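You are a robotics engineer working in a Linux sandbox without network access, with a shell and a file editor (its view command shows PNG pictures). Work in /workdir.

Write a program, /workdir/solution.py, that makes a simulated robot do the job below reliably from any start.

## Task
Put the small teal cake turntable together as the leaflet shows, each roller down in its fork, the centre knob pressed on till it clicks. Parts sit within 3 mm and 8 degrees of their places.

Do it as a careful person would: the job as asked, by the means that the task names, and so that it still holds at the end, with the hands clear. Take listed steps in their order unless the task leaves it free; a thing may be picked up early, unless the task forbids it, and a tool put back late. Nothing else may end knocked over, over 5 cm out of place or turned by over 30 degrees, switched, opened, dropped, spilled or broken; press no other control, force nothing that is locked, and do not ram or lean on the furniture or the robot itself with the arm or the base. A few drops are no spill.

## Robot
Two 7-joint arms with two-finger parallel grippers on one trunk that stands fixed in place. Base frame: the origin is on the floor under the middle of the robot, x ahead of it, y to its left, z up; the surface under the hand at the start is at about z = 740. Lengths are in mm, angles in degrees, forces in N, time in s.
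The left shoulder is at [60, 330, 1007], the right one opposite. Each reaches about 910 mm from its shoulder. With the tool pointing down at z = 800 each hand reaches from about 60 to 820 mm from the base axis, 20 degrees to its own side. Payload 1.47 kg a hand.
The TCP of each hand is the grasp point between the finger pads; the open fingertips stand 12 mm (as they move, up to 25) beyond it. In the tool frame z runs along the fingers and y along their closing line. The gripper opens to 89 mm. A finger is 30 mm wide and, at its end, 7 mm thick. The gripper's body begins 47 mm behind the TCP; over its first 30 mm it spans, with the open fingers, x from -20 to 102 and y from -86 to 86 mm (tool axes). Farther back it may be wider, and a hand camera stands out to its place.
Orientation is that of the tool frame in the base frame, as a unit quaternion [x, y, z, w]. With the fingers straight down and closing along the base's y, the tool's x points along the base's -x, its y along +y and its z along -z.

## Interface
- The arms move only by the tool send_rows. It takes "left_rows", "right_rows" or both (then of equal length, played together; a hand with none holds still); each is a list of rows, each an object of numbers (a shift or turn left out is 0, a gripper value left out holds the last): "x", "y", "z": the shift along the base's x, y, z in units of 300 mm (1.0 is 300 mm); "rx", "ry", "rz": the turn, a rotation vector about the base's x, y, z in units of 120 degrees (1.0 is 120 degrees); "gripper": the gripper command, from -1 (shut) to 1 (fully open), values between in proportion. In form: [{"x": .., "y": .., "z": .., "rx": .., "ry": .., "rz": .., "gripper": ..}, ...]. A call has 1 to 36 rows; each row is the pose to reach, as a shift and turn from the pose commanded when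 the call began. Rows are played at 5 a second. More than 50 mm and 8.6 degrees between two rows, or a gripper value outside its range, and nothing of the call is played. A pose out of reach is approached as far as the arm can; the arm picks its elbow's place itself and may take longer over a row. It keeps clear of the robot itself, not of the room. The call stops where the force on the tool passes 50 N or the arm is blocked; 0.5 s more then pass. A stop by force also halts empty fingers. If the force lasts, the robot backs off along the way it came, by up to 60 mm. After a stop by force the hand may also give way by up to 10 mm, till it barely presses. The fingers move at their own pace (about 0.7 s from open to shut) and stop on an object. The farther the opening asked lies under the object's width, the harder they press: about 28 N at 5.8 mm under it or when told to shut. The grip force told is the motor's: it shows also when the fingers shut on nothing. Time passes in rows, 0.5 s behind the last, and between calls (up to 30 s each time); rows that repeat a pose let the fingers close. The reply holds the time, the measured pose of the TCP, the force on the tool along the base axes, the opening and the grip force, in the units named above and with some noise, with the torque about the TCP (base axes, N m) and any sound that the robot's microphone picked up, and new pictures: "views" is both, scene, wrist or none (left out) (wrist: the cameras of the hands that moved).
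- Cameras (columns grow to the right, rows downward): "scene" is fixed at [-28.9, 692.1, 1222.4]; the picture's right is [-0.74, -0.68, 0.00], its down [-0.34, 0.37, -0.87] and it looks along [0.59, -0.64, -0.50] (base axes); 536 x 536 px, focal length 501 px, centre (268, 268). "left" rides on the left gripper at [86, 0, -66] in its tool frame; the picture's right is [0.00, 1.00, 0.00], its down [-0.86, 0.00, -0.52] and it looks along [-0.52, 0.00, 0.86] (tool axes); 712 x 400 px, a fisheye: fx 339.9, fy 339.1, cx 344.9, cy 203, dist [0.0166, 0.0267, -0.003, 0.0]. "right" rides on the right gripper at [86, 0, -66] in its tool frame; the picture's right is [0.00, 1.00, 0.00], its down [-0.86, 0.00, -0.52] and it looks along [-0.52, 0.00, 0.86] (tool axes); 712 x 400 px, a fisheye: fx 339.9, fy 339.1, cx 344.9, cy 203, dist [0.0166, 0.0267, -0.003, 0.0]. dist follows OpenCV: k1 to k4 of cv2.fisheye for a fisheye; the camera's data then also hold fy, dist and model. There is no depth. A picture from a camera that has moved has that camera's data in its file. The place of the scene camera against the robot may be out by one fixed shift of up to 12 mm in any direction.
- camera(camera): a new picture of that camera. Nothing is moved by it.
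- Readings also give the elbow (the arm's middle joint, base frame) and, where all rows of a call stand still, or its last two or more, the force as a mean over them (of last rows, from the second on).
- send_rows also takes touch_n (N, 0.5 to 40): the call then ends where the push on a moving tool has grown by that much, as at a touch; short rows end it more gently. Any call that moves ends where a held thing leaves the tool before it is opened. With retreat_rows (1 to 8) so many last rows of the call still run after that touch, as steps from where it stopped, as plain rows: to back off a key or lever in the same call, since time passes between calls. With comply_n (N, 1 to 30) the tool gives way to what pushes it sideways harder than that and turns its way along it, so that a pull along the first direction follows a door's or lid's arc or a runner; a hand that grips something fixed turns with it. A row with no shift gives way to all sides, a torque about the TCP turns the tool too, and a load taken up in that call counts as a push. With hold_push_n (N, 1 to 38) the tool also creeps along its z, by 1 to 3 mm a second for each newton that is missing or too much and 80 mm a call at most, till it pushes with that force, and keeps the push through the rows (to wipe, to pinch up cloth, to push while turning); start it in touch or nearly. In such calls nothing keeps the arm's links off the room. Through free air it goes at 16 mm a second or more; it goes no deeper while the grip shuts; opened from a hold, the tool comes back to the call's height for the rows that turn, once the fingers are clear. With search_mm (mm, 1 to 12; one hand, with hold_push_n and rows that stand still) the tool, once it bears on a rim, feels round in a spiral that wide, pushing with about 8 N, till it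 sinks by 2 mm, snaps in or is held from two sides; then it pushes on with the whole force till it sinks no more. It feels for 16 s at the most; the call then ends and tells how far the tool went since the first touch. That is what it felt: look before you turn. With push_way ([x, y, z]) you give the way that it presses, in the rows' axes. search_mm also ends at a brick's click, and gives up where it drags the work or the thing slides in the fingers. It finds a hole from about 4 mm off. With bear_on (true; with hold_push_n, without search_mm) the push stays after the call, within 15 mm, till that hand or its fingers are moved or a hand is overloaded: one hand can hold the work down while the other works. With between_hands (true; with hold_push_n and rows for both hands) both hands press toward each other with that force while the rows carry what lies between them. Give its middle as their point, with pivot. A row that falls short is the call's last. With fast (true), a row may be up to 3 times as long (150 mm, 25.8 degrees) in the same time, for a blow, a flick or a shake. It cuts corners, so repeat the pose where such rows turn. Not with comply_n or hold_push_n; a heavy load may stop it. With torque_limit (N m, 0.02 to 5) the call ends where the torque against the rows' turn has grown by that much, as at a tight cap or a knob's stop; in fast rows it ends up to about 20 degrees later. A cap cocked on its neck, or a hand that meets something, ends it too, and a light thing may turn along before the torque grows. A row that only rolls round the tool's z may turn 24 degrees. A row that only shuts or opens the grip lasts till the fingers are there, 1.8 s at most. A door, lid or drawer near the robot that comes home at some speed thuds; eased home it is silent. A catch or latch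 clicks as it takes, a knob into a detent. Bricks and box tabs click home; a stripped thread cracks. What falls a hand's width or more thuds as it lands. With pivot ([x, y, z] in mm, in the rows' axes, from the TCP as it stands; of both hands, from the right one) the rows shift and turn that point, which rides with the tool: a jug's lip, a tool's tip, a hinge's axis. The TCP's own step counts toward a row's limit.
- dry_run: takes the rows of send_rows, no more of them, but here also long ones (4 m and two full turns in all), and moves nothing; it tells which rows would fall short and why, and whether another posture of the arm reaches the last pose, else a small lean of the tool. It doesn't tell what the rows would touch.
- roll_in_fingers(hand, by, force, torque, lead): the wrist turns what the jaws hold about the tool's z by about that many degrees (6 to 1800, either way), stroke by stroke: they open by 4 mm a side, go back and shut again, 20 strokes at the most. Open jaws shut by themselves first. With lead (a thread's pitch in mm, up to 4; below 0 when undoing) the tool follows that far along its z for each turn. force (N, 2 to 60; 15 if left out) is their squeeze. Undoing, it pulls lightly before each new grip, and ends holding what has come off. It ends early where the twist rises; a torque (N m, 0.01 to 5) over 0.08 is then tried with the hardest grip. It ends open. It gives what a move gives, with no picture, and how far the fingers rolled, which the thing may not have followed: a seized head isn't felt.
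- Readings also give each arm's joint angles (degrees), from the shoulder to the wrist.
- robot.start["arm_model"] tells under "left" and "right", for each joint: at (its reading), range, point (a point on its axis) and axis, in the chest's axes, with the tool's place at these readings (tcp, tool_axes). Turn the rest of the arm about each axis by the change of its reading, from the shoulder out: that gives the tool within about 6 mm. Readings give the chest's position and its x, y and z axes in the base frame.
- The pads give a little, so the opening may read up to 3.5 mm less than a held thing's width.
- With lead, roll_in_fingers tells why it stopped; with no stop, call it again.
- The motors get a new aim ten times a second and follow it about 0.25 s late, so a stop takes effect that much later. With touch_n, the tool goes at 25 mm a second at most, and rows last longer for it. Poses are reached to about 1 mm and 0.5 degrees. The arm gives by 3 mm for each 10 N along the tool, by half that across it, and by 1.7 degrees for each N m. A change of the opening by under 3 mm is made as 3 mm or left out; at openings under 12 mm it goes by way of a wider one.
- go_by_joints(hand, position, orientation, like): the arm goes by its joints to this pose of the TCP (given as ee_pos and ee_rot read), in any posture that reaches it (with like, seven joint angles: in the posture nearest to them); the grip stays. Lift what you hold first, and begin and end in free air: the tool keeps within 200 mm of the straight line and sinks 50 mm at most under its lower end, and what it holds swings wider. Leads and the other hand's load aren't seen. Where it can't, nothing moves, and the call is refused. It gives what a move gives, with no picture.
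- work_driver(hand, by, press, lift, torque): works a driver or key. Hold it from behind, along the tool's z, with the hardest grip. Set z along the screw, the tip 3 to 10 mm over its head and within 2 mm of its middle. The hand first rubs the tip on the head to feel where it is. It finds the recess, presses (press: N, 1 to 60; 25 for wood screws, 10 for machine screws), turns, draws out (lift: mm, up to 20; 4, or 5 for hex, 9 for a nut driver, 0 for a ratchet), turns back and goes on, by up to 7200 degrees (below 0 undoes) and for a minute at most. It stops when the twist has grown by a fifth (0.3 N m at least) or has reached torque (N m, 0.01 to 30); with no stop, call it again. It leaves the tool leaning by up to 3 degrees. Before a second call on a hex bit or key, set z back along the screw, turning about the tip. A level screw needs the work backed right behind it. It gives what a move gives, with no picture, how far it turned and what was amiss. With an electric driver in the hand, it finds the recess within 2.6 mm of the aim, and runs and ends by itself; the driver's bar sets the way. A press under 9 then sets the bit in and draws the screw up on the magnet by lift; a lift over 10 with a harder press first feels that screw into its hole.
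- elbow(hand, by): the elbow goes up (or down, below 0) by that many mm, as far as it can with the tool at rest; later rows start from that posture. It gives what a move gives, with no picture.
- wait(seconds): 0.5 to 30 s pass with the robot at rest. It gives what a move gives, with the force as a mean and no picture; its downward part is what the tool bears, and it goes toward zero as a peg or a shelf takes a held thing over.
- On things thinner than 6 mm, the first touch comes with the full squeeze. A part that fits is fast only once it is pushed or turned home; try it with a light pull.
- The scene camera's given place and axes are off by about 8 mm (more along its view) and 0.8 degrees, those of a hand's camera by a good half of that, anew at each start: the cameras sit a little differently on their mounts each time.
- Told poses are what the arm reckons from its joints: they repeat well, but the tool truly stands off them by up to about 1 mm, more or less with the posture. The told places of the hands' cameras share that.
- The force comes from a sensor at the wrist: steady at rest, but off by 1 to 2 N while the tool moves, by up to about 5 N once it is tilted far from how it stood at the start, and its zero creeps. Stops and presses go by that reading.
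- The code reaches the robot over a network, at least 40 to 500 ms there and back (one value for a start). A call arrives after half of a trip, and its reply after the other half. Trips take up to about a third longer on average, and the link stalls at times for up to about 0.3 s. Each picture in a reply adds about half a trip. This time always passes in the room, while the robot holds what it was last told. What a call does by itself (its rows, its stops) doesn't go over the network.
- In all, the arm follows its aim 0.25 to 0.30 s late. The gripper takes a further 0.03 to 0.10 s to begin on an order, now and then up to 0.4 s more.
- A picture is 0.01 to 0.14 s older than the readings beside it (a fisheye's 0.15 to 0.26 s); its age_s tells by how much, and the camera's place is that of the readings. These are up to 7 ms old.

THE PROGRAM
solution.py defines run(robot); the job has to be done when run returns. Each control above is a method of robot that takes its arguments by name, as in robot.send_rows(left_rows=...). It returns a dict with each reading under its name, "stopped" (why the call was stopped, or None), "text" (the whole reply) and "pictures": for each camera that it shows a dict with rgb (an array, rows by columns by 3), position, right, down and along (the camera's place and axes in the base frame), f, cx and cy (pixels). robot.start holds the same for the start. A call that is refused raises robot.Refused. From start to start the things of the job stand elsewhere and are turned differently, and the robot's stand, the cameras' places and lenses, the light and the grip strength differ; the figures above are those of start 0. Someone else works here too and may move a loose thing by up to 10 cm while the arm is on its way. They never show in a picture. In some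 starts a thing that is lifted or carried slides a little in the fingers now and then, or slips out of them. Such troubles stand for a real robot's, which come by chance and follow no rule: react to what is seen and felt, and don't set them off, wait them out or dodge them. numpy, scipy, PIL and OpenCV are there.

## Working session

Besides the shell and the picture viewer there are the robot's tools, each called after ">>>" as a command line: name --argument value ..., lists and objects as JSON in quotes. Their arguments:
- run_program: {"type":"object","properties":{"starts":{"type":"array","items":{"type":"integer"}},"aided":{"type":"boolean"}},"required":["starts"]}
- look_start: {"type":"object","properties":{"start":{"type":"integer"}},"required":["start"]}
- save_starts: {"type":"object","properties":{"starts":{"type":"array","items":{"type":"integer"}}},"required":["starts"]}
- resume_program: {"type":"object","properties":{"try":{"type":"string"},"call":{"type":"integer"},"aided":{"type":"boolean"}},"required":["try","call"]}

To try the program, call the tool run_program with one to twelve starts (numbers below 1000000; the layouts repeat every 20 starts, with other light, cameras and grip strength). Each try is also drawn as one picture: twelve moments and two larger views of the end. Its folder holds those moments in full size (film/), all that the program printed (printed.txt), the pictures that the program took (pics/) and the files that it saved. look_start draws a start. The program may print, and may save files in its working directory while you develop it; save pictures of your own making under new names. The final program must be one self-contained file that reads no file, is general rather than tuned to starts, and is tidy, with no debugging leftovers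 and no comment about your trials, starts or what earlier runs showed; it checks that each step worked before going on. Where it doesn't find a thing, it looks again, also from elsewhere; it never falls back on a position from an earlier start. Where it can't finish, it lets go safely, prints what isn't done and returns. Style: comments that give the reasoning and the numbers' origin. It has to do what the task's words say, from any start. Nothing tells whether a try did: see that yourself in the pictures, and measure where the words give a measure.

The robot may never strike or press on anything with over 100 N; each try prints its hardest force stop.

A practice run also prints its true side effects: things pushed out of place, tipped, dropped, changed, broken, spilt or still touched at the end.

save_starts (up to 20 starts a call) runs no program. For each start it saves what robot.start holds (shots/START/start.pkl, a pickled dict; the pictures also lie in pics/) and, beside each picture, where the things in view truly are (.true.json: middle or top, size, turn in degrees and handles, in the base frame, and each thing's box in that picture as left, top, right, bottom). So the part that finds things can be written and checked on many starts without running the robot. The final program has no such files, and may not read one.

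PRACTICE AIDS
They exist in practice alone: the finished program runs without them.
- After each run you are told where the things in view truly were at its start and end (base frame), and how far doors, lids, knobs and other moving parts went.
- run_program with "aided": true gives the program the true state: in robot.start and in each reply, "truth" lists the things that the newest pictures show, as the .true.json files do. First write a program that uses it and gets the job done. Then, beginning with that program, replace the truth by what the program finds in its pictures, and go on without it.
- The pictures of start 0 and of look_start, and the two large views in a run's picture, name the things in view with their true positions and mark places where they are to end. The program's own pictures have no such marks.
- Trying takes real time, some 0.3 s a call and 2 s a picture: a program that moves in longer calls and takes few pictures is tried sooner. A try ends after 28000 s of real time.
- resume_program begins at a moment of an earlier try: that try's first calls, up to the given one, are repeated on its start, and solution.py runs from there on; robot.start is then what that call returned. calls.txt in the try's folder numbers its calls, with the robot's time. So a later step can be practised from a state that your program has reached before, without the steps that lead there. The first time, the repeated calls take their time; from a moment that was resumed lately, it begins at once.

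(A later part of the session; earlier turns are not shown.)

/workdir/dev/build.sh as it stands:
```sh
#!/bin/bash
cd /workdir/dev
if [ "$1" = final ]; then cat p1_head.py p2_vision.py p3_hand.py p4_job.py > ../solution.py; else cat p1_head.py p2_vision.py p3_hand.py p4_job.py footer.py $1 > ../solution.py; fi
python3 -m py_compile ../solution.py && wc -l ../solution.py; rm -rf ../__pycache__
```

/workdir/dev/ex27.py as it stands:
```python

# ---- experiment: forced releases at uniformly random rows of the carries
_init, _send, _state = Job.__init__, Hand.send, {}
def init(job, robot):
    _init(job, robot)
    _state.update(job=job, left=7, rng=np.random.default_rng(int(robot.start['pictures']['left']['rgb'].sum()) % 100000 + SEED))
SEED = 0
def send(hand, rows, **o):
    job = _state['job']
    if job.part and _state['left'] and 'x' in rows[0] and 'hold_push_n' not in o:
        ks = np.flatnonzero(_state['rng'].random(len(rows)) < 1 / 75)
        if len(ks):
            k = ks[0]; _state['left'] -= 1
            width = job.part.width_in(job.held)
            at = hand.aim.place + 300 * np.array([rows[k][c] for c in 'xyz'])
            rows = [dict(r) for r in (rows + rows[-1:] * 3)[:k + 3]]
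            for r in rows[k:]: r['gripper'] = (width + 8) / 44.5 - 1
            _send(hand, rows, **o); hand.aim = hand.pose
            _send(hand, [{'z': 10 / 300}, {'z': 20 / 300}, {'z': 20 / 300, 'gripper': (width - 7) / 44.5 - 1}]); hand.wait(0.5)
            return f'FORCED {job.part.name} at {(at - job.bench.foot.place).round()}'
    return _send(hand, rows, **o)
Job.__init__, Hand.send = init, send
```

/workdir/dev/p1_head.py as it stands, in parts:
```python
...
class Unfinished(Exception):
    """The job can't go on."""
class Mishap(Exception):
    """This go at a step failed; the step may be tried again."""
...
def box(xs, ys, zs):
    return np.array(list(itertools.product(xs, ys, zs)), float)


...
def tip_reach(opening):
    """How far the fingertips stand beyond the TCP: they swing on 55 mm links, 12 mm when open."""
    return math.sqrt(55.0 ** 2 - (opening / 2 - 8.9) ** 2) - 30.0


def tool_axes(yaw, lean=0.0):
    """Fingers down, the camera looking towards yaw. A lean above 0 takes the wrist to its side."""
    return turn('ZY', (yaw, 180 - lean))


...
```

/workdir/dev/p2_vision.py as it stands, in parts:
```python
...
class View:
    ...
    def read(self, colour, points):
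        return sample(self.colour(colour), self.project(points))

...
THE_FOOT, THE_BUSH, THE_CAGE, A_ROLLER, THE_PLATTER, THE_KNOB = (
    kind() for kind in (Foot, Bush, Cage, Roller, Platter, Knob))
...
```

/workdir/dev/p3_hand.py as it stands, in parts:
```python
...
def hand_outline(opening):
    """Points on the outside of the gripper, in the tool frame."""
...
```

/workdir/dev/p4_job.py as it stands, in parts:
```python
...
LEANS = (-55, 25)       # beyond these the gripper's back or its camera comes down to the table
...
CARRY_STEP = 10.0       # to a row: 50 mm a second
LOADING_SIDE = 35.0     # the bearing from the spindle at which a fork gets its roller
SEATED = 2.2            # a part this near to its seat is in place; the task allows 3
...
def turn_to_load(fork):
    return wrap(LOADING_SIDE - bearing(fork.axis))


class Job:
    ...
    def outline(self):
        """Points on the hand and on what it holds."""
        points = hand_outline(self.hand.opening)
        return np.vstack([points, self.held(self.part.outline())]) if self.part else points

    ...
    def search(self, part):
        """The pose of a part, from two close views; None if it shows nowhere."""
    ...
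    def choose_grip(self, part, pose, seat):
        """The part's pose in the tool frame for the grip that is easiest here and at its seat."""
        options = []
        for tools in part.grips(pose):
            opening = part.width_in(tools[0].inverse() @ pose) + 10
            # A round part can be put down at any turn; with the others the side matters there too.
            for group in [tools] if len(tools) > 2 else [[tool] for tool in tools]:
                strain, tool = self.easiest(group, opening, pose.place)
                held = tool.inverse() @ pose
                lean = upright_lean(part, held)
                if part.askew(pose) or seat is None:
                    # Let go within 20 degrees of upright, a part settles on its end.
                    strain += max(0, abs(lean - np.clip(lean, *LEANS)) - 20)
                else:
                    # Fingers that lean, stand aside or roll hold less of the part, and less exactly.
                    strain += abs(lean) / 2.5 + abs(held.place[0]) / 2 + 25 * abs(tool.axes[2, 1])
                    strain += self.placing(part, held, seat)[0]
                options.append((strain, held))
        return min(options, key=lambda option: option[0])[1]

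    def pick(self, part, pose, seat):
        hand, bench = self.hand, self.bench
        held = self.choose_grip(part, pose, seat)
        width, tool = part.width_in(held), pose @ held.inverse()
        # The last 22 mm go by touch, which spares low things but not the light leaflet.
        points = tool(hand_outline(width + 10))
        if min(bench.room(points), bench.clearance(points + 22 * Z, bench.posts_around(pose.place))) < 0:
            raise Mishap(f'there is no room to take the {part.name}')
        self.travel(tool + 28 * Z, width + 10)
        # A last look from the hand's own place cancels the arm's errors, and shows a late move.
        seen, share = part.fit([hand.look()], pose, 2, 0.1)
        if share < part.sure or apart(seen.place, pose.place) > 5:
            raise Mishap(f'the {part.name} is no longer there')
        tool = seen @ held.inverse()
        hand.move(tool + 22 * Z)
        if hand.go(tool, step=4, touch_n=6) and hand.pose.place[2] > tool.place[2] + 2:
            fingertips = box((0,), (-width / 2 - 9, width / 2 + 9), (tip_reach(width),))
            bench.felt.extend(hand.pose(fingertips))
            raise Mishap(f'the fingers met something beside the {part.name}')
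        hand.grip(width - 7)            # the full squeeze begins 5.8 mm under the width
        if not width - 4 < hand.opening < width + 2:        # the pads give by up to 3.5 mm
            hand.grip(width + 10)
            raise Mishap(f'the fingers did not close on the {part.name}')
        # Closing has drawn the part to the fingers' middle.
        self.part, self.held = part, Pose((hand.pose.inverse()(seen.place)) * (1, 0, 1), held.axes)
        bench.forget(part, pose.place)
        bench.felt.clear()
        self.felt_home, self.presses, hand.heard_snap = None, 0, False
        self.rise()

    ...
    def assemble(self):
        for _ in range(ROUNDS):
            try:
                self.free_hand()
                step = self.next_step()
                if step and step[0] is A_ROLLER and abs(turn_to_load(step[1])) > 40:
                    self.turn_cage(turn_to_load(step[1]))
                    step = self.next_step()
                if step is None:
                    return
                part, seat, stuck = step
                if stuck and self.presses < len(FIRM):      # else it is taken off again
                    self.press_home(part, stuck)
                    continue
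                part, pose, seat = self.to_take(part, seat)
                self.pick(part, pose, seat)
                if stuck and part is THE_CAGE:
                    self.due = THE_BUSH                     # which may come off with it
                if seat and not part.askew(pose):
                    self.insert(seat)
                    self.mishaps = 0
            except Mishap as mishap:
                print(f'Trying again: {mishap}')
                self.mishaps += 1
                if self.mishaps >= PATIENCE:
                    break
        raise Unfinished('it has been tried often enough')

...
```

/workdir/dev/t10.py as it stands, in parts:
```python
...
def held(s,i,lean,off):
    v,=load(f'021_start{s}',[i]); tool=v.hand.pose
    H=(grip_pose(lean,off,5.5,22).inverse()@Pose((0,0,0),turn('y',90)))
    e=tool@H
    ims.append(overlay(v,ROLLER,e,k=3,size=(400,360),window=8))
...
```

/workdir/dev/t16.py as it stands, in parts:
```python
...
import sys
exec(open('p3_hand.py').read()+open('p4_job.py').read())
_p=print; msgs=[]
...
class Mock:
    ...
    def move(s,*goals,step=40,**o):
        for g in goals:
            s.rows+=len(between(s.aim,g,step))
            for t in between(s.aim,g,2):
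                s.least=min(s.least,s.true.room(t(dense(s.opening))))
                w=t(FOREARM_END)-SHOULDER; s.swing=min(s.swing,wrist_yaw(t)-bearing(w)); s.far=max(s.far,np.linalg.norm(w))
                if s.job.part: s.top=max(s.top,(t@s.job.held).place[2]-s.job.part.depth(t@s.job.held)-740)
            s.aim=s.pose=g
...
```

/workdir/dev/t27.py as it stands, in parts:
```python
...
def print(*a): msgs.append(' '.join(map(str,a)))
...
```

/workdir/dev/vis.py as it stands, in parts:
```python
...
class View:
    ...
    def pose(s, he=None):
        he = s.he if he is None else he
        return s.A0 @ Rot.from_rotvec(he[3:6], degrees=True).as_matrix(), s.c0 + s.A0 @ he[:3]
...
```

View /workdir/runs/035_start2/film.png

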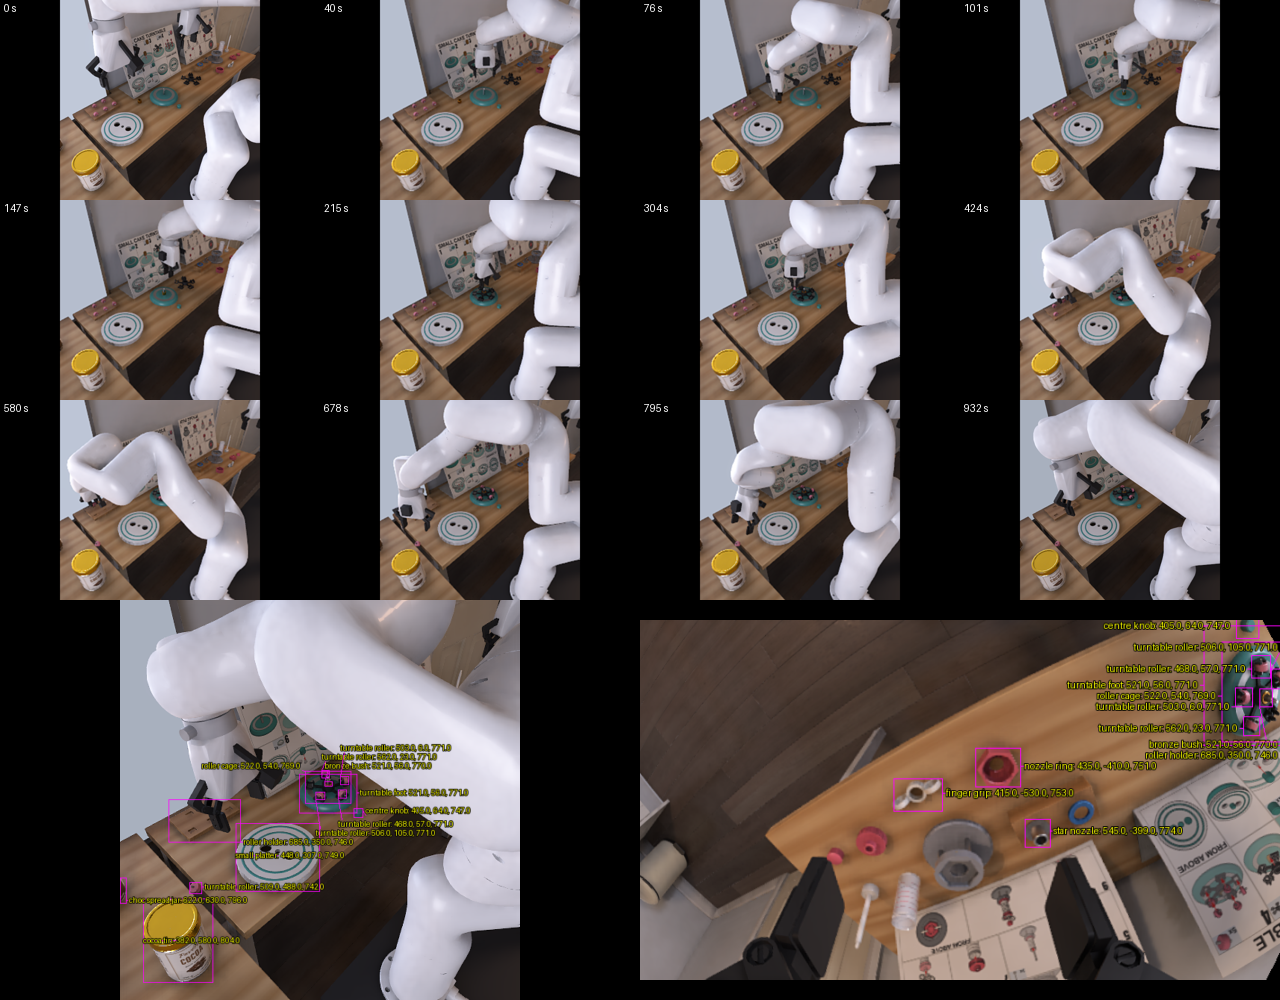

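```bash
cd /workdir; grep -A1 'found roller' runs/035_start2/log.txt | tail -6 | cut -c1-150; echo ---8; n=$(grep -n 'fell short' runs/035_start8/log.txt | head -1 | cut -d: -f1); sed -n "$((n-14)),$((n+28))p" runs/035_start8/log.txt | grep -v 'empty_forks\|on_spindle\|view' | cut -c1-250; grep 'grip room\|found' runs/035_start8/log.txt | tail -12; echo ---9; grep 'grip room\|found\|met some\|touch_n' runs/035_start9/log.txt | tail -24 | cut -c1-130
```

```text
--
##   found roller [509.4 488.6 742.9 tilt 33 to 89 yaw 90]
##   grip room -18 yaw 89 lean -57 [-7.  -0.  16.4]
--
##   found roller [509.6 488.4 743.1 tilt 33 to 89 yaw 90]
##   grip room -17 yaw 89 lean -57 [-7.   0.  16.4]
---8
813.3 l n10  at [541.5 -48.6 853.1] yaw 75 lean 0 f [-0.5  0.4 -0.6] w 88.8 j [50, 35, -14, 89, 10, 58, -73] 
817.3 l n6  at [554.3 -86.9 904.9] yaw 75 lean 0 f [-0.2  0.6 -0.4] w 88.8 j [49, 39, -13, 73, 9, 69, -70] 
821.2 l n10  at [519.6 -58.2 905.9] yaw 25 lean -0 f [-0.8  0.4 -0.5] w 88.8 j [45, 28, -6, 89, 4, 63, -117] 
826.1 l n8  at [ 573.2 -141.9  830.7] yaw 25 lean 24 f [-0.9  0.1 -0.5] w 88.8 j [58, 50, -14, 71, -16, 54, -97] 
830.0 l n10  at [ 573.2 -154.7  830.7] yaw -25 lean 24 f [-0.3  0.2 -0.5] w 88.8 j [43, 41, 2, 89, -19, 28, -146] 
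##   found roller [612.5 -173.0 751.8 tilt 42 to -126 yaw -131]
##   grip room 7 yaw 54 lean 48 [-7.  -0.  15.6]
833.1 l n1  at [ 573.4 -154.6  830.4] yaw -25 lean 24 f [-0.6  0.4 -0.7] w 32.5 j [43, 41, 2, 89, -19, 28, -146] 
835.6 l n15  at [ 594.4 -169.   846.5] yaw 26 lean 9 f [-0.7  0.1 -0.3] w 32.5 j [46, 69, -3, 29, -5, 79, -108] left hand out of reach, approached as far as the arm can: row 9 (row 9: the arm is stretched; short by 5.0 mm and 7.0 degrees)
## Trying again: the arm fell short
839.7 l n16  at [477.1 124.4 898.5] yaw -5 lean -0 f [-1.   0.2 -0.9] w 32.5 j [29, 4, -3, 124, 0, 52, -159] 
841.0 l n1  at [477.1 124.3 898.4] yaw -5 lean -0 f [-0.8  0.1 -0.8] w 88.8 j [29, 4, -3, 124, 0, 52, -159] 
844.3 l n7  at [429.  128.4 875.9] yaw -5 lean 24 f [-1.2  0.  -0.3] w 88.8 j [24, -12, 5, 154, -30, 18, -129] 
##   follow foot [-0.1 -0.1  0. ] 0.0 0.44
## roller  845
851.9 l n17  at [ 572.1 -163.5  830.2] yaw -15 lean 24 f [-0.8  0.1 -0.4] w 88.8 j [38, 44, 11, 84, -34, 36, -126] 
855.1 l n6  at [ 592.1 -109.5  837.6] yaw -35 lean 12 f [-0.9 -0.1 -0.7] w 88.8 j [22, 45, 24, 80, -24, 47, -162] 
##   found roller [612.0 -172.7 752.2 tilt 42 to -127 yaw -164]
##   grip room 8 yaw 53 lean 48 [-7.   0.  15.7]
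858.2 l n1  at [ 592.1 -109.5  837.5] yaw -35 lean 12 f [-1.  -0.3 -0.4] w 32.0 j [22, 45, 24, 80, -24, 47, -162] 
861.1 l n16  at [ 602.2 -154.3  845.7] yaw 24 lean 4 f [-0.6  0.4 -0.4] w 32.0 j [41, 73, 10, 22, -14, 84, -111] left hand out of reach, approached as far as the arm can: row 10 (row 10: the arm is stretched; short by 7.0 mm and 7.0 degrees)
## Trying again: the arm fell short
865.3 l n17  at [478.4 110.1 898. ] yaw 25 lean -0 f [-0.7  0.4 -0.6] w 32.0 j [18, 5, 10, 123, -1, 52, -127] 
866.5 l n1  at [478.4 109.9 898. ] yaw 25 lean -0 f [-0.7  0.2 -0.7] w 88.8 j [18, 5, 10, 123, -1, 52, -127] 
870.5 l n10  at [496.6  95.1 897.9] yaw 75 lean -0 f [-0.8  0.1 -0.5] w 88.8 j [21, 9, 7, 118, -2, 53, -76] 
##   follow foot [ 0.1 -0.2 -0. ] 0.0 0.59
##   found roller [612.7 -173.2 751.7 tilt 42 to -127 yaw -131]
##   grip room 7 yaw 53 lean 48 [-7.   0.  15.6]
##   found roller [612.6 -173.1 751.9 tilt 42 to -126 yaw -131]
##   grip room 7 yaw 54 lean 48 [-7.   0.  15.6]
##   found roller [612.4 -172.9 752.1 tilt 42 to -124 yaw -103]
##   grip room 6 yaw 56 lean 48 [-7.  -0.  15.7]
##   found roller [612.8 -173.0 751.6 tilt 42 to -124 yaw -103]
##   grip room 5 yaw 56 lean 48 [-7.   0.  15.6]
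##   found roller [612.1 -173.0 752.0 tilt 43 to -126 yaw -131]
##   grip room 7 yaw 54 lean 47 [-7.  -0.  15.6]
##   found roller [612.5 -173.4 751.7 tilt 42 to -125 yaw -131]
##   grip room 6 yaw 55 lean 48 [-7.   0.  15.7]
---9
##   found roller [516.6 324.0 751.2 tilt 132 to 52 yaw 49]
##   grip room 41 yaw 52 lean 42 [-7.  -0.  15.3]
532.4 l n6 {'touch_n': 6} at [512.8 318.1 776.6] yaw 52 lean 0 f [ 0.1 -0.1  0.6] w 32.4 j [36, 19, -34, 132, 20, 33, -141] stoppe
## Trying again: the fingers met something beside the roller
##   found roller [516.8 324.0 751.0 tilt 41 to -125 yaw -131]
##   grip room 54 yaw 55 lean 49 [ 7.   0.  15.7]
574.7 l n6 {'touch_n': 6} at [521.4 330.7 776.6] yaw 55 lean 0 f [-0.1  0.4  1.4] w 31.6 j [32, 20, -32, 130, 19, 34, -139] stoppe
## Trying again: the fingers met something beside the roller
##   found roller [517.2 324.3 750.1 tilt 123 to 60 yaw 70]
##   grip room 57 yaw 60 lean 33 [ 7. -0. 15.]
613.8 l n6 {'touch_n': 6} at [519.9 330.6 776.4] yaw 60 lean 0 f [-0.1  0.2  1.1] w 31.6 j [32, 20, -32, 130, 19, 34, -134] stoppe
## Trying again: the fingers met something beside the roller
##   found roller [516.8 324.1 750.9 tilt 44 to -130 yaw -132]
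##   grip room 40 yaw 50 lean 46 [-7.  -0.  15.5]
653.4 l n6 {'touch_n': 6} at [513.  318.4 776.8] yaw 50 lean 0 f [ 0.8 -0.5 -0.3] w 32.4 j [35, 19, -32, 132, 18, 33, -142] stoppe
## Trying again: the fingers met something beside the roller
##   found roller [516.3 324.2 750.5 tilt 41 to -125 yaw -131]
##   grip room 33 yaw 235 lean -29 [-1.   0.  20.9]
695.1 l n6 {'touch_n': 6} at [521.7 329.9 780.3] yaw 234 lean 20 f [0.4 0.2 0.5] w 31.6 j [33, 32, -43, 115, 41, 63, 20] stopped i
## Trying again: the fingers met something beside the roller
##   found roller [517.3 324.3 750.2 tilt 118 to 58 yaw 65]
##   grip room 55 yaw 58 lean 28 [ 7.   0.  14.9]
738.9 l n6 {'touch_n': 6} at [521.3 330.1 776.3] yaw 58 lean 0 f [0.3 0.2 0.6] w 31.9 j [44, 24, -44, 130, 28, 36, -143] stopped i
## Trying again: the fingers met something beside the roller
```

```bash
cd /workdir; cat > dev/t28.py <<'EOF'
# where dropped rollers were lost and where they were found again (leaflet frame)
import sys,re,glob,numpy as np
for d in sorted(sum((glob.glob(f'/workdir/runs/{r}_*') for r in sys.argv[1:]),[])):
    L=open(d+'/log.txt').read().split('\n')
    c=[l for l in L if 'calibrated' in l][-1]
    foot=np.array(re.search(r'\] \[([-\d.]+) ([-\d.]+) ([-\d.]+)',c).groups(),float); leaf=np.array(re.search(r'leaflet \[([-\d.]+) ([-\d.]+) ([-\d.]+)',c).groups(),float)
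    out=[];last=None;part=None
    for l in L:
        m=re.search(r' at \[ *([-\d.]+) +([-\d.]+) +([-\d.]+) *\] yaw (-?\d+).* w ([\d.]+)',l)
        if m and 'n3 ' not in l: last=np.array(m.groups(),float)
        m=re.search(r'## +pick (\w+)',l)
        if m: part=m[1]
        if part=='roller' and re.search('FORCED|slipped out|left the tool',l) and l.startswith('##'):
            m=re.search(r'at \[(.*)\]',l)
            p=np.array(m[1].split(),float)+foot if m else last[:3]
            out.append(f"drop{'F' if last[4]<21 else 'T'}{(p-leaf).round().astype(int).tolist()}{'' if m else 'd'}")
        m=re.search(r'found roller \[([-\d.]+) ([-\d.]+) ([-\d.]+) tilt (\d+) to (-?\d+)',l)
        if m and abs(float(m[3])-leaf[2]-19)>0.3:
            t=f"->{(np.array(m.groups()[:3],float)-leaf).round().astype(int).tolist()}t{m[4]}"
            if not out or out[-1][:10]!=t[:10]: out.append(t)
    print(d[14:],'foot',(foot-leaf).round().astype(int)[:2].tolist(),' '.join(out))
EOF
python3 dev/t28.py 033 034 035
```

```text
033_start103 foot [-126, -160] 
033_start106 foot [-108, -112] 
033_start117 foot [-156, -134] dropF[-111, 125, 66]d
033_start120 foot [-146, -106] 
034_start0 foot [-144, -106] dropF[-104, -78, 65]d dropF[-103, -78, 64]d
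034_start1 foot [-108, -94] dropT[-64, -64, 56]d dropT[-58, 22, 52] ->[-59, 30, 11]t90 dropF[-64, -64, 64]d
034_start2 foot [-106, -134] 
034_start3 foot [-128, -161] dropF[-80, -103, 89] ->[-24, 48, 11]t90 dropF[-96, -64, 59] ->[-98, -60, 11]t90
034_start4 foot [-158, -124] dropF[-129, -81, 70]d
034_start5 foot [-104, -134] dropF[-70, 96, 60] ->[-48, 78, 11]t90 dropF[-53, 120, 65] ->[-52, 126, 11]t90 dropT[-59, -101, 59]d
035_start10 foot [-188, -233] 
035_start11 foot [-132, -158] dropF[-33, 73, 61] ->[-50, 78, 11]t40 ->[-133, -322, 11]t90 dropT[-110, -208, 80] dropF[-62, 60, 67] ->[-36, 57, 12]t40 ->[-135, -320, 11]t130 ->[-139, -323, 11]t90 dropT[-93, -124, 61]d
035_start2 foot [-106, -134] dropT[-40, 106, 57] ->[-27, 109, 11]t90 dropF[-62, -84, 91] dropF[-63, -104, 66]d ->[-118, 298, 2]t33
035_start6 foot [-108, -112] dropT[-57, -115, 64]d dropF[-66, -82, 80]d
035_start7 foot [-109, -130] dropT[24, 129, 54] dropF[-61, -5, 63] ->[-60, 4, 11]t90 dropT[-63, -12, 54] ->[-33, 4, 11]t90
035_start8 foot [-144, -112] dropT[-97, -74, 81] ->[-74, -57, 11]t90 dropF[-98, -86, 64]d dropT[16, 156, 50] ->[41, 152, 20]t18 ->[-103, -277, 11]t42 ->[-36, -408, 11]t42 ->[-35, -408, 11]t42 ->[-36, -408, 12]t42 ->[-35, -408, 11]t42 ->[-36, -408, 12]t43
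035_start9 foot [-157, -180] dropF[-139, -131, 91] ->[-29, 101, 11]t42 ->[-28, 101, 10]t121 ->[-29, 101, 11]t44 ->[-28, 101, 10]t123 ->[-29, 101, 11]t44 ->[-28, 101, 10]t118
```

```bash
cd /workdir; n=$(grep -n 'tilt 18 to' runs/035_start8/log.txt | head -1 | cut -d: -f1); sed -n "$n,+75p" runs/035_start8/log.txt | grep -v 'empty_forks\|on_spindle\|follow' | cut -c1-135 | grep -v 'w 88' ; echo ---11;  n=$(grep -n 'tilt 40 to' runs/035_start11/log.txt | tail -1 | cut -d: -f1); sed -n "$n,+120p" runs/035_start11/log.txt | grep -v 'empty_forks\|on_spindle\|follow\|view' | cut -c1-135 | grep -v 'w 88'
```

```text
##   found roller [688.8 386.7 760.9 tilt 18 to -61 yaw -2]
##   grip room 16 yaw 50 lean -65 [ 8.  -0.  27.7]
712.0 l n1  at [681.4 384.8 851. ] yaw 15 lean 0 f [-0.2 -0.2  0.4] w 32.0 j [-18, 37, 17, 86, -12, 59, -163] 
714.9 l n11  at [690.1 375.8 815.7] yaw 50 lean 30 f [-0.6  0.4 -0.2] w 31.5 j [11, 39, -6, 93, -42, 50, -101] 
    view 92
##   pick roller [0.6 1.3 0. ] 0.0 0.79
717.1 l n1  at [690.3 377.3 809. ] yaw 50 lean 30 f [-0.7 -0.1 -0.2] w 32.0 j [11, 40, -7, 93, -42, 50, -101] 
718.9 l n6 {'touch_n': 6} at [690.5 376.8 787.8] yaw 50 lean 30 f [-0.8 -0.1  0.1] w 31.5 j [11, 42, -7, 93, -43, 48, -99] 
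720.5 l n1  at [690.4 376.8 787.8] yaw 50 lean 30 f [-0.7  0.   0. ] w 22.0 j [11, 42, -7, 93, -43, 48, -99] 
721.3 l n1  at [690.2 377.1 796.8] yaw 50 lean 30 f [-0.5  0.1 -0.5] w 22.0 j [10, 41, -7, 93, -42, 49, -100] 
726.6 l n22  at [577.3 269.2 799.4] yaw 71 lean 7 f [-0.3  0.8 -0.5] w 22.0 j [8, 30, 3, 104, -13, 58, -91] 
731.7 l n22  at [540.5  74.8 822.5] yaw 116 lean -34 f [-0.5  0.2 -0.7] w 22.0 j [0, 20, 25, 127, 57, 20, -93] 
735.6 l n16  at [522.3 -22.3 774.9] yaw 140 lean -55 f [-0.5 -0.2 -0.6] w 22.0 j [43, 29, -6, 122, 172, 26, -172] 
737.4 l n4 {'touch_n': 4} at [522.1 -22.5 766.9] yaw 140 lean -55 f [-0.7  0.  -0.1] w 22.0 j [50, 30, -12, 122, 170, 28, -167] stopped
738.5 l n1  at [522.  -22.5 766.8] yaw 140 lean -55 f [-0.5  0.3 -0.4] w 30.0 j [50, 30, -12, 122, 170, 28, -167] 
740.1 l n5  at [521.9 -22.1 847.2] yaw 140 lean -55 f [-0.4  0.1 -0.6] w 30.0 j [68, 22, -29, 123, 160, 18, -153] 
744.6 l n19  at [370.3 299.8 969.8] yaw 140 lean -55 f [-0.5 -0.4 -0.4] w 30.0 j [67, -84, -48, 159, 119, -44, -164] 
748.2 l n0 joints at [419.7 400.2 969.4] yaw 15 lean -10 f [-0.3  0.3 -0.3] w 30.0 j [41, -18, -48, 127, -12, 76, -165] 
752.2 l n16  at [501.9  94.5 898.4] yaw 85 lean 0 f [-0.5  0.  -0.3] w 30.0 j [50, 11, -23, 116, 5, 54, -71] 
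    view 93
    view 94
## roller  759
    view 95
    view 96
##   found roller [545.2 -42.5 751.6 tilt 42 to 141 yaw -195]
##   grip room 44 yaw 141 lean -48 [ 7.   0.  15.7]
770.5 l n1  at [540.9 -48.2 846.5] yaw 75 lean -0 f [-0.7  0.6 -0.3] w 32.0 j [50, 35, -14, 90, 10, 57, -73] 
773.9 l n13  at [539.9 -38.1 796.2] yaw 141 lean -0 f [-0.4  0.2  0.1] w 32.0 j [57, 40, -24, 93, 20, 51, -14] 
    view 97
##   pick roller [-0.2 -0.1 -0. ] 0.0 0.93
776.0 l n1  at [539.7 -38.1 788.9] yaw 141 lean -0 f [-0.6  0.3 -0.4] w 32.0 j [57, 41, -24, 93, 20, 50, -14] 
777.9 l n6 {'touch_n': 6} at [539.6 -38.2 766.9] yaw 141 lean -0 f [-0.4  0.1 -0.2] w 32.0 j [56, 43, -23, 94, 21, 48, -14] 
779.4 l n1  at [539.6 -38.2 767.2] yaw 141 lean 0 f [-0.8  0.2 -0.3] w 21.5 j [56, 43, -23, 93, 21, 48, -14] 
780.2 l n1  at [539.2 -38.3 776.1] yaw 141 lean 0 f [-0.4  0.3 -0.2] w 21.5 j [57, 42, -23, 93, 20, 49, -14] 
783.1 l n11  at [539.7 -24.  777.1] yaw 100 lean -48 f [-0.3  0.3 -0.3] w 21.5 j [-6, 40, 41, 115, 75, 16, -130] 
784.9 l n4 {'touch_n': 4} at [541.1 -24.3 768.3] yaw 100 lean -48 f [ 0.   0.4 -0.2] w 21.5 j [-6, 42, 40, 114, 75, 15, -131] stopped i
785.9 l n1  at [541.1 -24.3 768.3] yaw 100 lean -48 f [-0.1  0.6 -0.4] w 29.5 j [-6, 42, 40, 114, 75, 15, -131] 
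787.6 l n5  at [540.1 -23.8 848.1] yaw 100 lean -48 f [ 0.   0.1 -0.5] w 29.5 j [-6, 28, 39, 118, 68, 22, -116] 
792.2 l n19  at [370.1 300.  970.3] yaw 100 lean -48 f [-0.5  0.  -0.3] w 29.5 j [-38, -26, 10, 149, 50, 82, -128] 
794.6 l n0 joints at [420.2 400.3 970.4] yaw 15 lean -10 f [-0.6  0.2 -0.4] w 29.5 j [42, -18, -49, 127, -12, 76, -165] 
798.5 l n16  at [501.1  94.4 898.1] yaw 85 lean 0 f [-0.6  0.2  0. ] w 29.5 j [51, 11, -24, 116, 6, 54, -71] 
    view 98
    view 99
## roller  805
    view 100
    view 101
    view 102
    view 103
    view 104
    view 105
---11
##   found roller [612.1 294.5 751.7 tilt 40 to 157 yaw -217]
##   grip room 35 yaw 157 lean 80 [-6.   0.  21.4]
401.4 l n1  at [619.4 293.8 840.6] yaw 175 lean 0 f [-0.1  0.1  0.1] w 32.0 j [50, 40, -56, 102, 38, 59, -26] 
404.3 l n11  at [600.5 299.9 798.3] yaw 157 lean -50 f [-0.9 -0.4 -0.7] w 32.0 j [37, 24, -37, 132, 131, 34, -138] 
##   pick roller [-0.  -0.2  0. ] 0.0 1.0
406.4 l n1  at [601.  298.7 792. ] yaw 157 lean -50 f [-1.  -1.1 -0.4] w 32.0 j [37, 26, -37, 131, 132, 35, -139] 
408.2 l n6 {'touch_n': 6} at [600.2 298.9 770. ] yaw 157 lean -50 f [-1.1 -0.5 -0.6] w 32.0 j [36, 30, -36, 131, 135, 38, -141] 
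410.1 l n1  at [600.4 299.3 770.1] yaw 157 lean -50 f [-0.9 -0.5 -0.7] w 22.1 j [36, 30, -36, 131, 135, 38, -140] 
411.3 l n3  at [600.3 299.9 790.8] yaw 157 lean -50 f [-0.8 -0.3 -0.9] w 22.1 j [37, 26, -37, 131, 132, 35, -139] 
416.5 l n22  at [562.2 136.1 820.3] yaw 121 lean -19 f [-0.5  0.2 -0.2] w 22.1 j [56, 23, -39, 122, 51, 34, -80] 
421.5 l n22  at [520.4 -42.9 784. ] yaw 82 lean 15 f [ 0.  -0.1  0. ] w 22.1 j [71, 50, -38, 86, 18, 62, -66] 
423.7 l n8  at [508.  -95.5 777.4] yaw 70 lean 25 f [-0.4 -0.4 -0.1] w 22.1 j [74, 59, -37, 71, 9, 70, -65] 
425.5 l n4 {'touch_n': 4} at [508.4 -96.  769.3] yaw 70 lean 25 f [-0.4  0.   0.6] w 22.1 j [73, 60, -36, 71, 9, 69, -65] stopped in ro
426.5 l n1  at [508.4 -96.  769.2] yaw 70 lean 25 f [-0.4 -0.3  0.1] w 29.9 j [73, 60, -36, 71, 9, 69, -65] 
428.1 l n5  at [507.7 -95.9 849.1] yaw 70 lean 25 f [-0.6 -0.1  0. ] w 29.9 j [74, 53, -37, 69, 6, 77, -66] 
430.8 l n10  at [513.4  53.1 897.4] yaw 85 lean -0 f [0.  0.5 0.3] w 29.9 j [69, 20, -42, 109, 16, 57, -75] 
## roller  437
##   found roller [512.4 -82.5 751.3 tilt 130 to 60 yaw 54]
##   grip room 49 yaw 60 lean 40 [-7.   0.  15.2]
447.6 l n1  at [511.7 -90.4 841.9] yaw 75 lean 0 f [-0.3  0.4  0.1] w 31.7 j [67, 40, -32, 87, 23, 60, -76] 
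449.4 l n6  at [509.  -88.7 794.2] yaw 60 lean -0 f [-0.3  0.4  0. ] w 31.7 j [63, 42, -26, 90, 22, 53, -90] 
##   pick roller [ 0.3 -0.1 -0. ] 0.0 0.91
451.4 l n1  at [509.4 -88.3 788.4] yaw 60 lean -0 f [-0.3  0.3  0.1] w 31.7 j [64, 43, -27, 90, 24, 52, -91] 
453.2 l n6 {'touch_n': 6} at [509.3 -88.6 766.6] yaw 60 lean -0 f [-0.4  0.5  0.5] w 31.7 j [64, 46, -26, 90, 24, 50, -92] 
454.7 l n1  at [508.8 -88.1 766.2] yaw 60 lean -0 f [-0.4  0.2  0.4] w 22.1 j [64, 45, -26, 91, 24, 49, -92] 
455.7 l n1  at [509.3 -87.9 775.2] yaw 60 lean -0 f [-0.1  0.5 -0.1] w 22.1 j [64, 44, -26, 91, 24, 50, -91] 
457.8 l n7  at [507.8 -93.5 777.6] yaw 70 lean 25 f [-0.3 -0.5 -0.2] w 22.1 j [74, 58, -37, 72, 9, 69, -65] 
459.5 l n4 {'touch_n': 4} at [508.7 -94.1 769.1] yaw 70 lean 25 f [-0.7 -0.1  0.6] w 22.1 j [73, 59, -36, 71, 9, 69, -65] stopped in ro
460.5 l n1  at [508.7 -94.  769. ] yaw 70 lean 25 f [-0.5 -0.2  0. ] w 29.6 j [73, 59, -36, 71, 9, 69, -65] 
462.1 l n5  at [508.8 -93.3 849. ] yaw 70 lean 25 f [-0.4  0.1  0.2] w 29.6 j [73, 52, -37, 69, 6, 77, -66] 
464.8 l n10  at [513.4  52.8 897.5] yaw 85 lean 0 f [-0.3  0.4  0.3] w 29.6 j [70, 20, -42, 108, 16, 57, -74] 
## roller  471
##   found roller [508.6 -84.9 751.1 tilt 90 to 66 yaw 66]
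##   grip room 48 yaw 66 lean 0 [ 0.   0.  19.5]
481.4 l n1  at [510.5 -89.8 847.7] yaw 75 lean 0 f [-0.2  0.4  0.3] w 32.0 j [66, 39, -31, 88, 22, 60, -75] 
483.2 l n6  at [508.9 -85.  799.4] yaw 66 lean 0 f [0.  0.4 0.5] w 32.0 j [65, 42, -28, 91, 23, 53, -85] 
##   pick roller [-0.2 -0.4 -0. ] 0.0 0.9
485.2 l n1  at [508.3 -85.4 792.7] yaw 66 lean 0 f [-0.3  0.4  0.6] w 32.0 j [65, 43, -28, 91, 24, 52, -85] 
487.0 l n6 {'touch_n': 6} at [508.1 -85.4 770.7] yaw 66 lean 0 f [-0.3  0.5  0.5] w 32.0 j [64, 45, -27, 91, 24, 50, -86] 
488.6 l n1  at [508.2 -85.6 771. ] yaw 66 lean 0 f [-0.2  0.4  0.5] w 22.4 j [64, 45, -27, 91, 24, 50, -86] 
489.4 l n1  at [507.9 -85.2 778.8] yaw 66 lean 0 f [-0.1  0.5  0.2] w 22.4 j [64, 44, -27, 91, 24, 51, -86] 
494.5 l n22  at [545.2  76.9 835.5] yaw 46 lean -0 f [-0.1  0.5  0.1] w 22.4 j [55, 27, -30, 108, 18, 50, -118] 
496.5 l n7  at [554.7 114.2 822.8] yaw 42 lean -0 f [0.1 0.6 0.3] w 22.4 j [50, 27, -29, 110, 18, 47, -127] 
500.2 l n10 {'touch_n': 6} at [555.  113.6 800.9] yaw 42 lean -0 f [0.  0.5 0.5] w 29.9 j [51, 30, -30, 111, 20, 45, -128] 
502.0 l n3  at [554.5 114.5 821. ] yaw 42 lean 0 f [-0.2  0.5  0.2] w 14.8 j [52, 27, -31, 111, 18, 47, -127] 
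## Trying again: the roller has slipped out
505.7 l n0 {'seconds': 2} at [554.5 114.5 821. ] yaw 42 lean 0 f [-0.2  0.6  0.2] w 14.8 j [52, 27, -31, 111, 18, 47, -127] 
506.7 l n2  at [554.9 114.5 844.7] yaw 42 lean 0 f [-0.2  0.2 -0.1] w 14.8 j [52, 25, -31, 110, 16, 50, -126] 
509.6 l n11  at [488.7  86.8 897.5] yaw -15 lean 0 f [-0.1  0.2  0.4] w 14.8 j [51, 9, -22, 118, 4, 53, -169] 
## roller  515
517.5 l n1  at [443.3  99.9 876.5] yaw -15 lean 24 f [-0.3  0.   0. ] w 43.9 j [49, -7, -19, 149, -30, 16, -138] 
519.6 l n7  at [516.8  80.2 832.6] yaw -20 lean 0 f [-0.1  0.3  0.6] w 43.9 j [40, 20, -12, 115, 6, 45, -175] 
522.2 l n10 {'touch_n': 6} at [515.6  80.6 795.4] yaw -20 lean 0 f [-0.2  0.5  0.3] w 43.9 j [39, 24, -11, 117, 7, 40, -176] 
523.4 l n1  at [515.6  80.5 795.5] yaw -20 lean 0 f [0.3 1.1 0.6] w 35.9 j [39, 24, -11, 117, 7, 40, -176] 
526.4 l n12  at [516.   80.4 795.5] yaw 45 lean -0 f [-0.6  0.7  0.3] w 35.9 j [48, 25, -20, 116, 13, 41, -115] 
527.4 l n1  at [516.   80.4 795.6] yaw 45 lean -0 f [-0.1  0.4  0.2] w 43.9 j [48, 25, -20, 116, 13, 41, -115] 
528.5 l n3  at [516.   80.9 843.8] yaw 45 lean -0 f [-0.1  0.1  0.2] w 43.9 j [48, 19, -21, 115, 9, 47, -113] 
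531.4 l n11  at [488.9  87.  897.7] yaw -15 lean 0 f [-0.1  0.3  0.6] w 43.9 j [42, 9, -13, 118, 3, 53, -167] 
## roller  537
##   found roller [706.2 339.4 759.1 tilt 90 to -0 yaw -0]
```

```bash
cd /workdir/dev; cp p4_job.py p4_v035.py; python3 - <<'EOF'
s=open('p4_job.py').read()
def rep(a,b,n=1):
    global s
    assert s.count(a)==n,(a,s.count(a))
    s=s.replace(a,b)
rep("""LOADING_SIDE = 35.0     # the bearing from the spindle at which a fork gets its roller""",
    """LOADING_SIDE = 55.0     # the bearing, to the holder, at which a fork gets its roller""")
rep("abs(turn_to_load(step[1])) > 40","abs(turn_to_load(step[1])) > 25")
rep("""                    # Let go within 20 degrees of upright, a part settles on its end.
                    strain += max(0, abs(lean - np.clip(lean, *LEANS)) - 20)
""","""                    # A part settles if it is let go within 15 degrees of upright, and without a fall.
                    up = tool_axes(0, np.clip(lean, *LEANS))[2]
                    fall = (held(part.outline()) @ up).min() - (hand_outline(part.width) @ up).min()
                    strain += max(0, abs(lean - np.clip(lean, *LEANS)) - 15) + 2 * max(0, fall)
""")
rep("""            fingertips = box((0,), (-width / 2 - 9, width / 2 + 9), (tip_reach(width),))
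            bench.felt.extend(hand.pose(fingertips))
            raise Mishap(f'the fingers met something beside the {part.name}')
""","""            fingertips = hand.pose(box((0,), (-width / 2 - 9, width / 2 + 9), (tip_reach(width),)))
            # If another grip has failed before, one that gets down to the part's middle has to do.
            will_do = bench.felt and fingertips[:, 2].max() < seen.place[2] + 3
            bench.felt.extend(fingertips)
            if not will_do:
                raise Mishap(f'the fingers met something beside the {part.name}')
            hand.move(hand.pose + 1 * Z)
""")
open('p4_job.py','w').write(s)
EOF
sed -e "s/if job.part and _state/if job.part is A_ROLLER and _state/; s/1 \/ 75/1 \/ 55/; s/left=7/left=8/" ex27.py > ex28.py; cat >> ex28.py <<'EOF'
_to_take = Job.to_take
def to_take(job, part, seat):
    if part is THE_PLATTER: raise Unfinished('ROLLERS DONE')
    return _to_take(job, part, seat)
Job.to_take = to_take
EOF
(python3 t16.py 0 1 2 3 4 5 6 7 8 9 > /tmp/a.txt 2>&1 &  python3 t16.py 10 11 12 13 14 15 16 17 18 19 > /tmp/b.txt 2>&1; wait); cat /tmp/a.txt /tmp/b.txt | cut -d'|' -f3-7 | sed 's/ h[0-9]*//g'
```

```text
 r:23 r28/39F | r:37 r37/21F | r:21 r26/33 T107/99/15 L0o-4r0F | r:57 r45/82 T72/99/25F | r:21 r25/51 T72/99/25F 
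 r:23 r32/65 L0o-4r0F | r:25 r11/91 T-49/73/31F | r:25 r11/3 T-72/67/28 L10o6r0 | r:27 r22/85 T-72/67/28F | r:29 r13/-2 T-72/67/28 L10o6r0 
 r:21 r41/3 | r:33 r21/66 T-67/72/24F | r:24 r18/1 T-72/68/29 L18o8r0 | r:25 r21/59 T-72/68/29F | r:24 r18/-6 T-72/68/29 L18o8r0 
 r:26 r25/16 L0o-4r0F | r:22 r24/63 T-63/87/29 L0o-4r0F | r:21 r7/-10 T-72/87/20 L10o8r-7 | r:26 r36/77 T-72/87/20F | r:28 r11/-11 T-72/87/20 L10o6r-0 
 r:20 r20/89F | r:22 r18/34 T65/99/27F | r:26 r11/-4 T72/99/27 L18o8r0 | r:26 r23/61 T72/99/27F | r:19 r19/-10 T72/99/27 L18o8r0 
 r:22 r31/18 L0o-4r0F | r:24 r24/83F | r:34 r12/-4 T-107/65/18 L10o6r-0 | r:31 r19/76 T-72/67/23F | r:22 r17/-12 T-72/67/23 L10o6r-0 
 r:26 r27/43F | r:26 r9/-15 T63/78/28 L0o0r7 | r:23 r27/67 T72/75/28F | r:29 r15/-29 T72/75/28 L18o8r-0 | r:25 r27/54 T72/75/28F 
 r:21 r30/15 L0o-4r0F | r:22 r27/73 T49/84/15F | r:24 r20/-3 T72/78/23 L18o8r0 | r:24 r27/59 T72/78/23F | r:26 r17/-11 T72/78/23 L18o8r0 
 r:22 r13/13 L0o0r-7 | r:28 r28/11 T-45/99/40 | r:18 r12/12 T-72/99/23 | r:52 r45/5 T-72/99/23 | r:21 r25/7 T-72/99/23 
 r:22 r35/13 L0o-4r0F | r:25 r29/88 T59/99/13F | r:33 r12/2 T72/99/21 L10o6r0 | r:29 r46/81 T72/99/21F | r:35 r15/-6 T72/99/21 L10o6r0 
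 r:25 r21/29F | r:29 r29/75F | r:23 r11/-12 T-107/99/18 L10o6r0 | r:30 r13/-15 T-72/99/23 L10o8r7 | r:25 r25/71 T-72/99/23F 
 r:21 r19/17F | r:23 r22/87 T-63/96/26F | r:22 r20/0 T-72/92/27 L10o6r0 | r:33 r42/82 T-72/92/27F | r:25 r21/-6 T-72/92/27 L10o6r0 
 r:22 r22/46F | r:27 r33/81 T-59/83/29F | r:20 r16/-6 T-72/80/26 L10o6r-0 | r:33 r13/-13 T-72/80/26 L10o6r-0 | r:25 r33/75 T-72/80/26F 
 r:23 r23/20 L0o-4r0F | r:38 r39/10 T45/92/20 | r:24 r13/7 T72/85/24 L0o-4r0F | r:36 r31/93 T72/85/24F | r:21 r15/5 T72/85/24 
 r:25 r13/93F | r:25 r13/88 T-59/95/27F | r:27 r12/1 T-72/91/24 L10o6r0 | r:24 r22/83 T-72/91/24F | r:31 r12/-5 T-72/91/24 L10o6r0 
 r:23 r22/7 | r:22 r22/92 T-45/96/36F | r:20 r17/4 T-72/91/19 | r:46 r29/86 T-72/91/19F | r:21 r16/58 T-72/91/19F 
 r:20 r20/11 L0o-4r0F | r:23 r24/5 T49/99/11 | r:20 r7/1 T72/99/19 L18o8r0 | r:26 r37/89 T72/99/19F | r:26 r22/1 T72/99/19 L18o8r0 
 r:22 r24/25 L0o-4r0F | r:22 r22/28 T65/99/28 L0o-4r0F | r:21 r8/1 T72/99/28 L18o8r-0 | r:27 r37/61 T72/99/28F | r:30 r18/-5 T72/99/28 L18o8r-0 
 r:23 r30/9 L0o-4r0F | r:22 r33/20 T43/84/9F | r:25 r19/-3 T72/80/21 L18o8r0 | r:26 r33/67 T72/80/21F | r:28 r17/-10 T72/80/21 L18o8r0 
 r:23 r15/32 | r:29 r26/86 T-59/98/32F | r:27 r17/60 T-72/94/29 L0o-4r0F | r:40 r34/79 T-72/94/29F | r:25 r12/60 T-72/94/29F 
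```

```bash
cd /workdir; dev/build.sh ex28.py
```

```text
1601 ../solution.py
```

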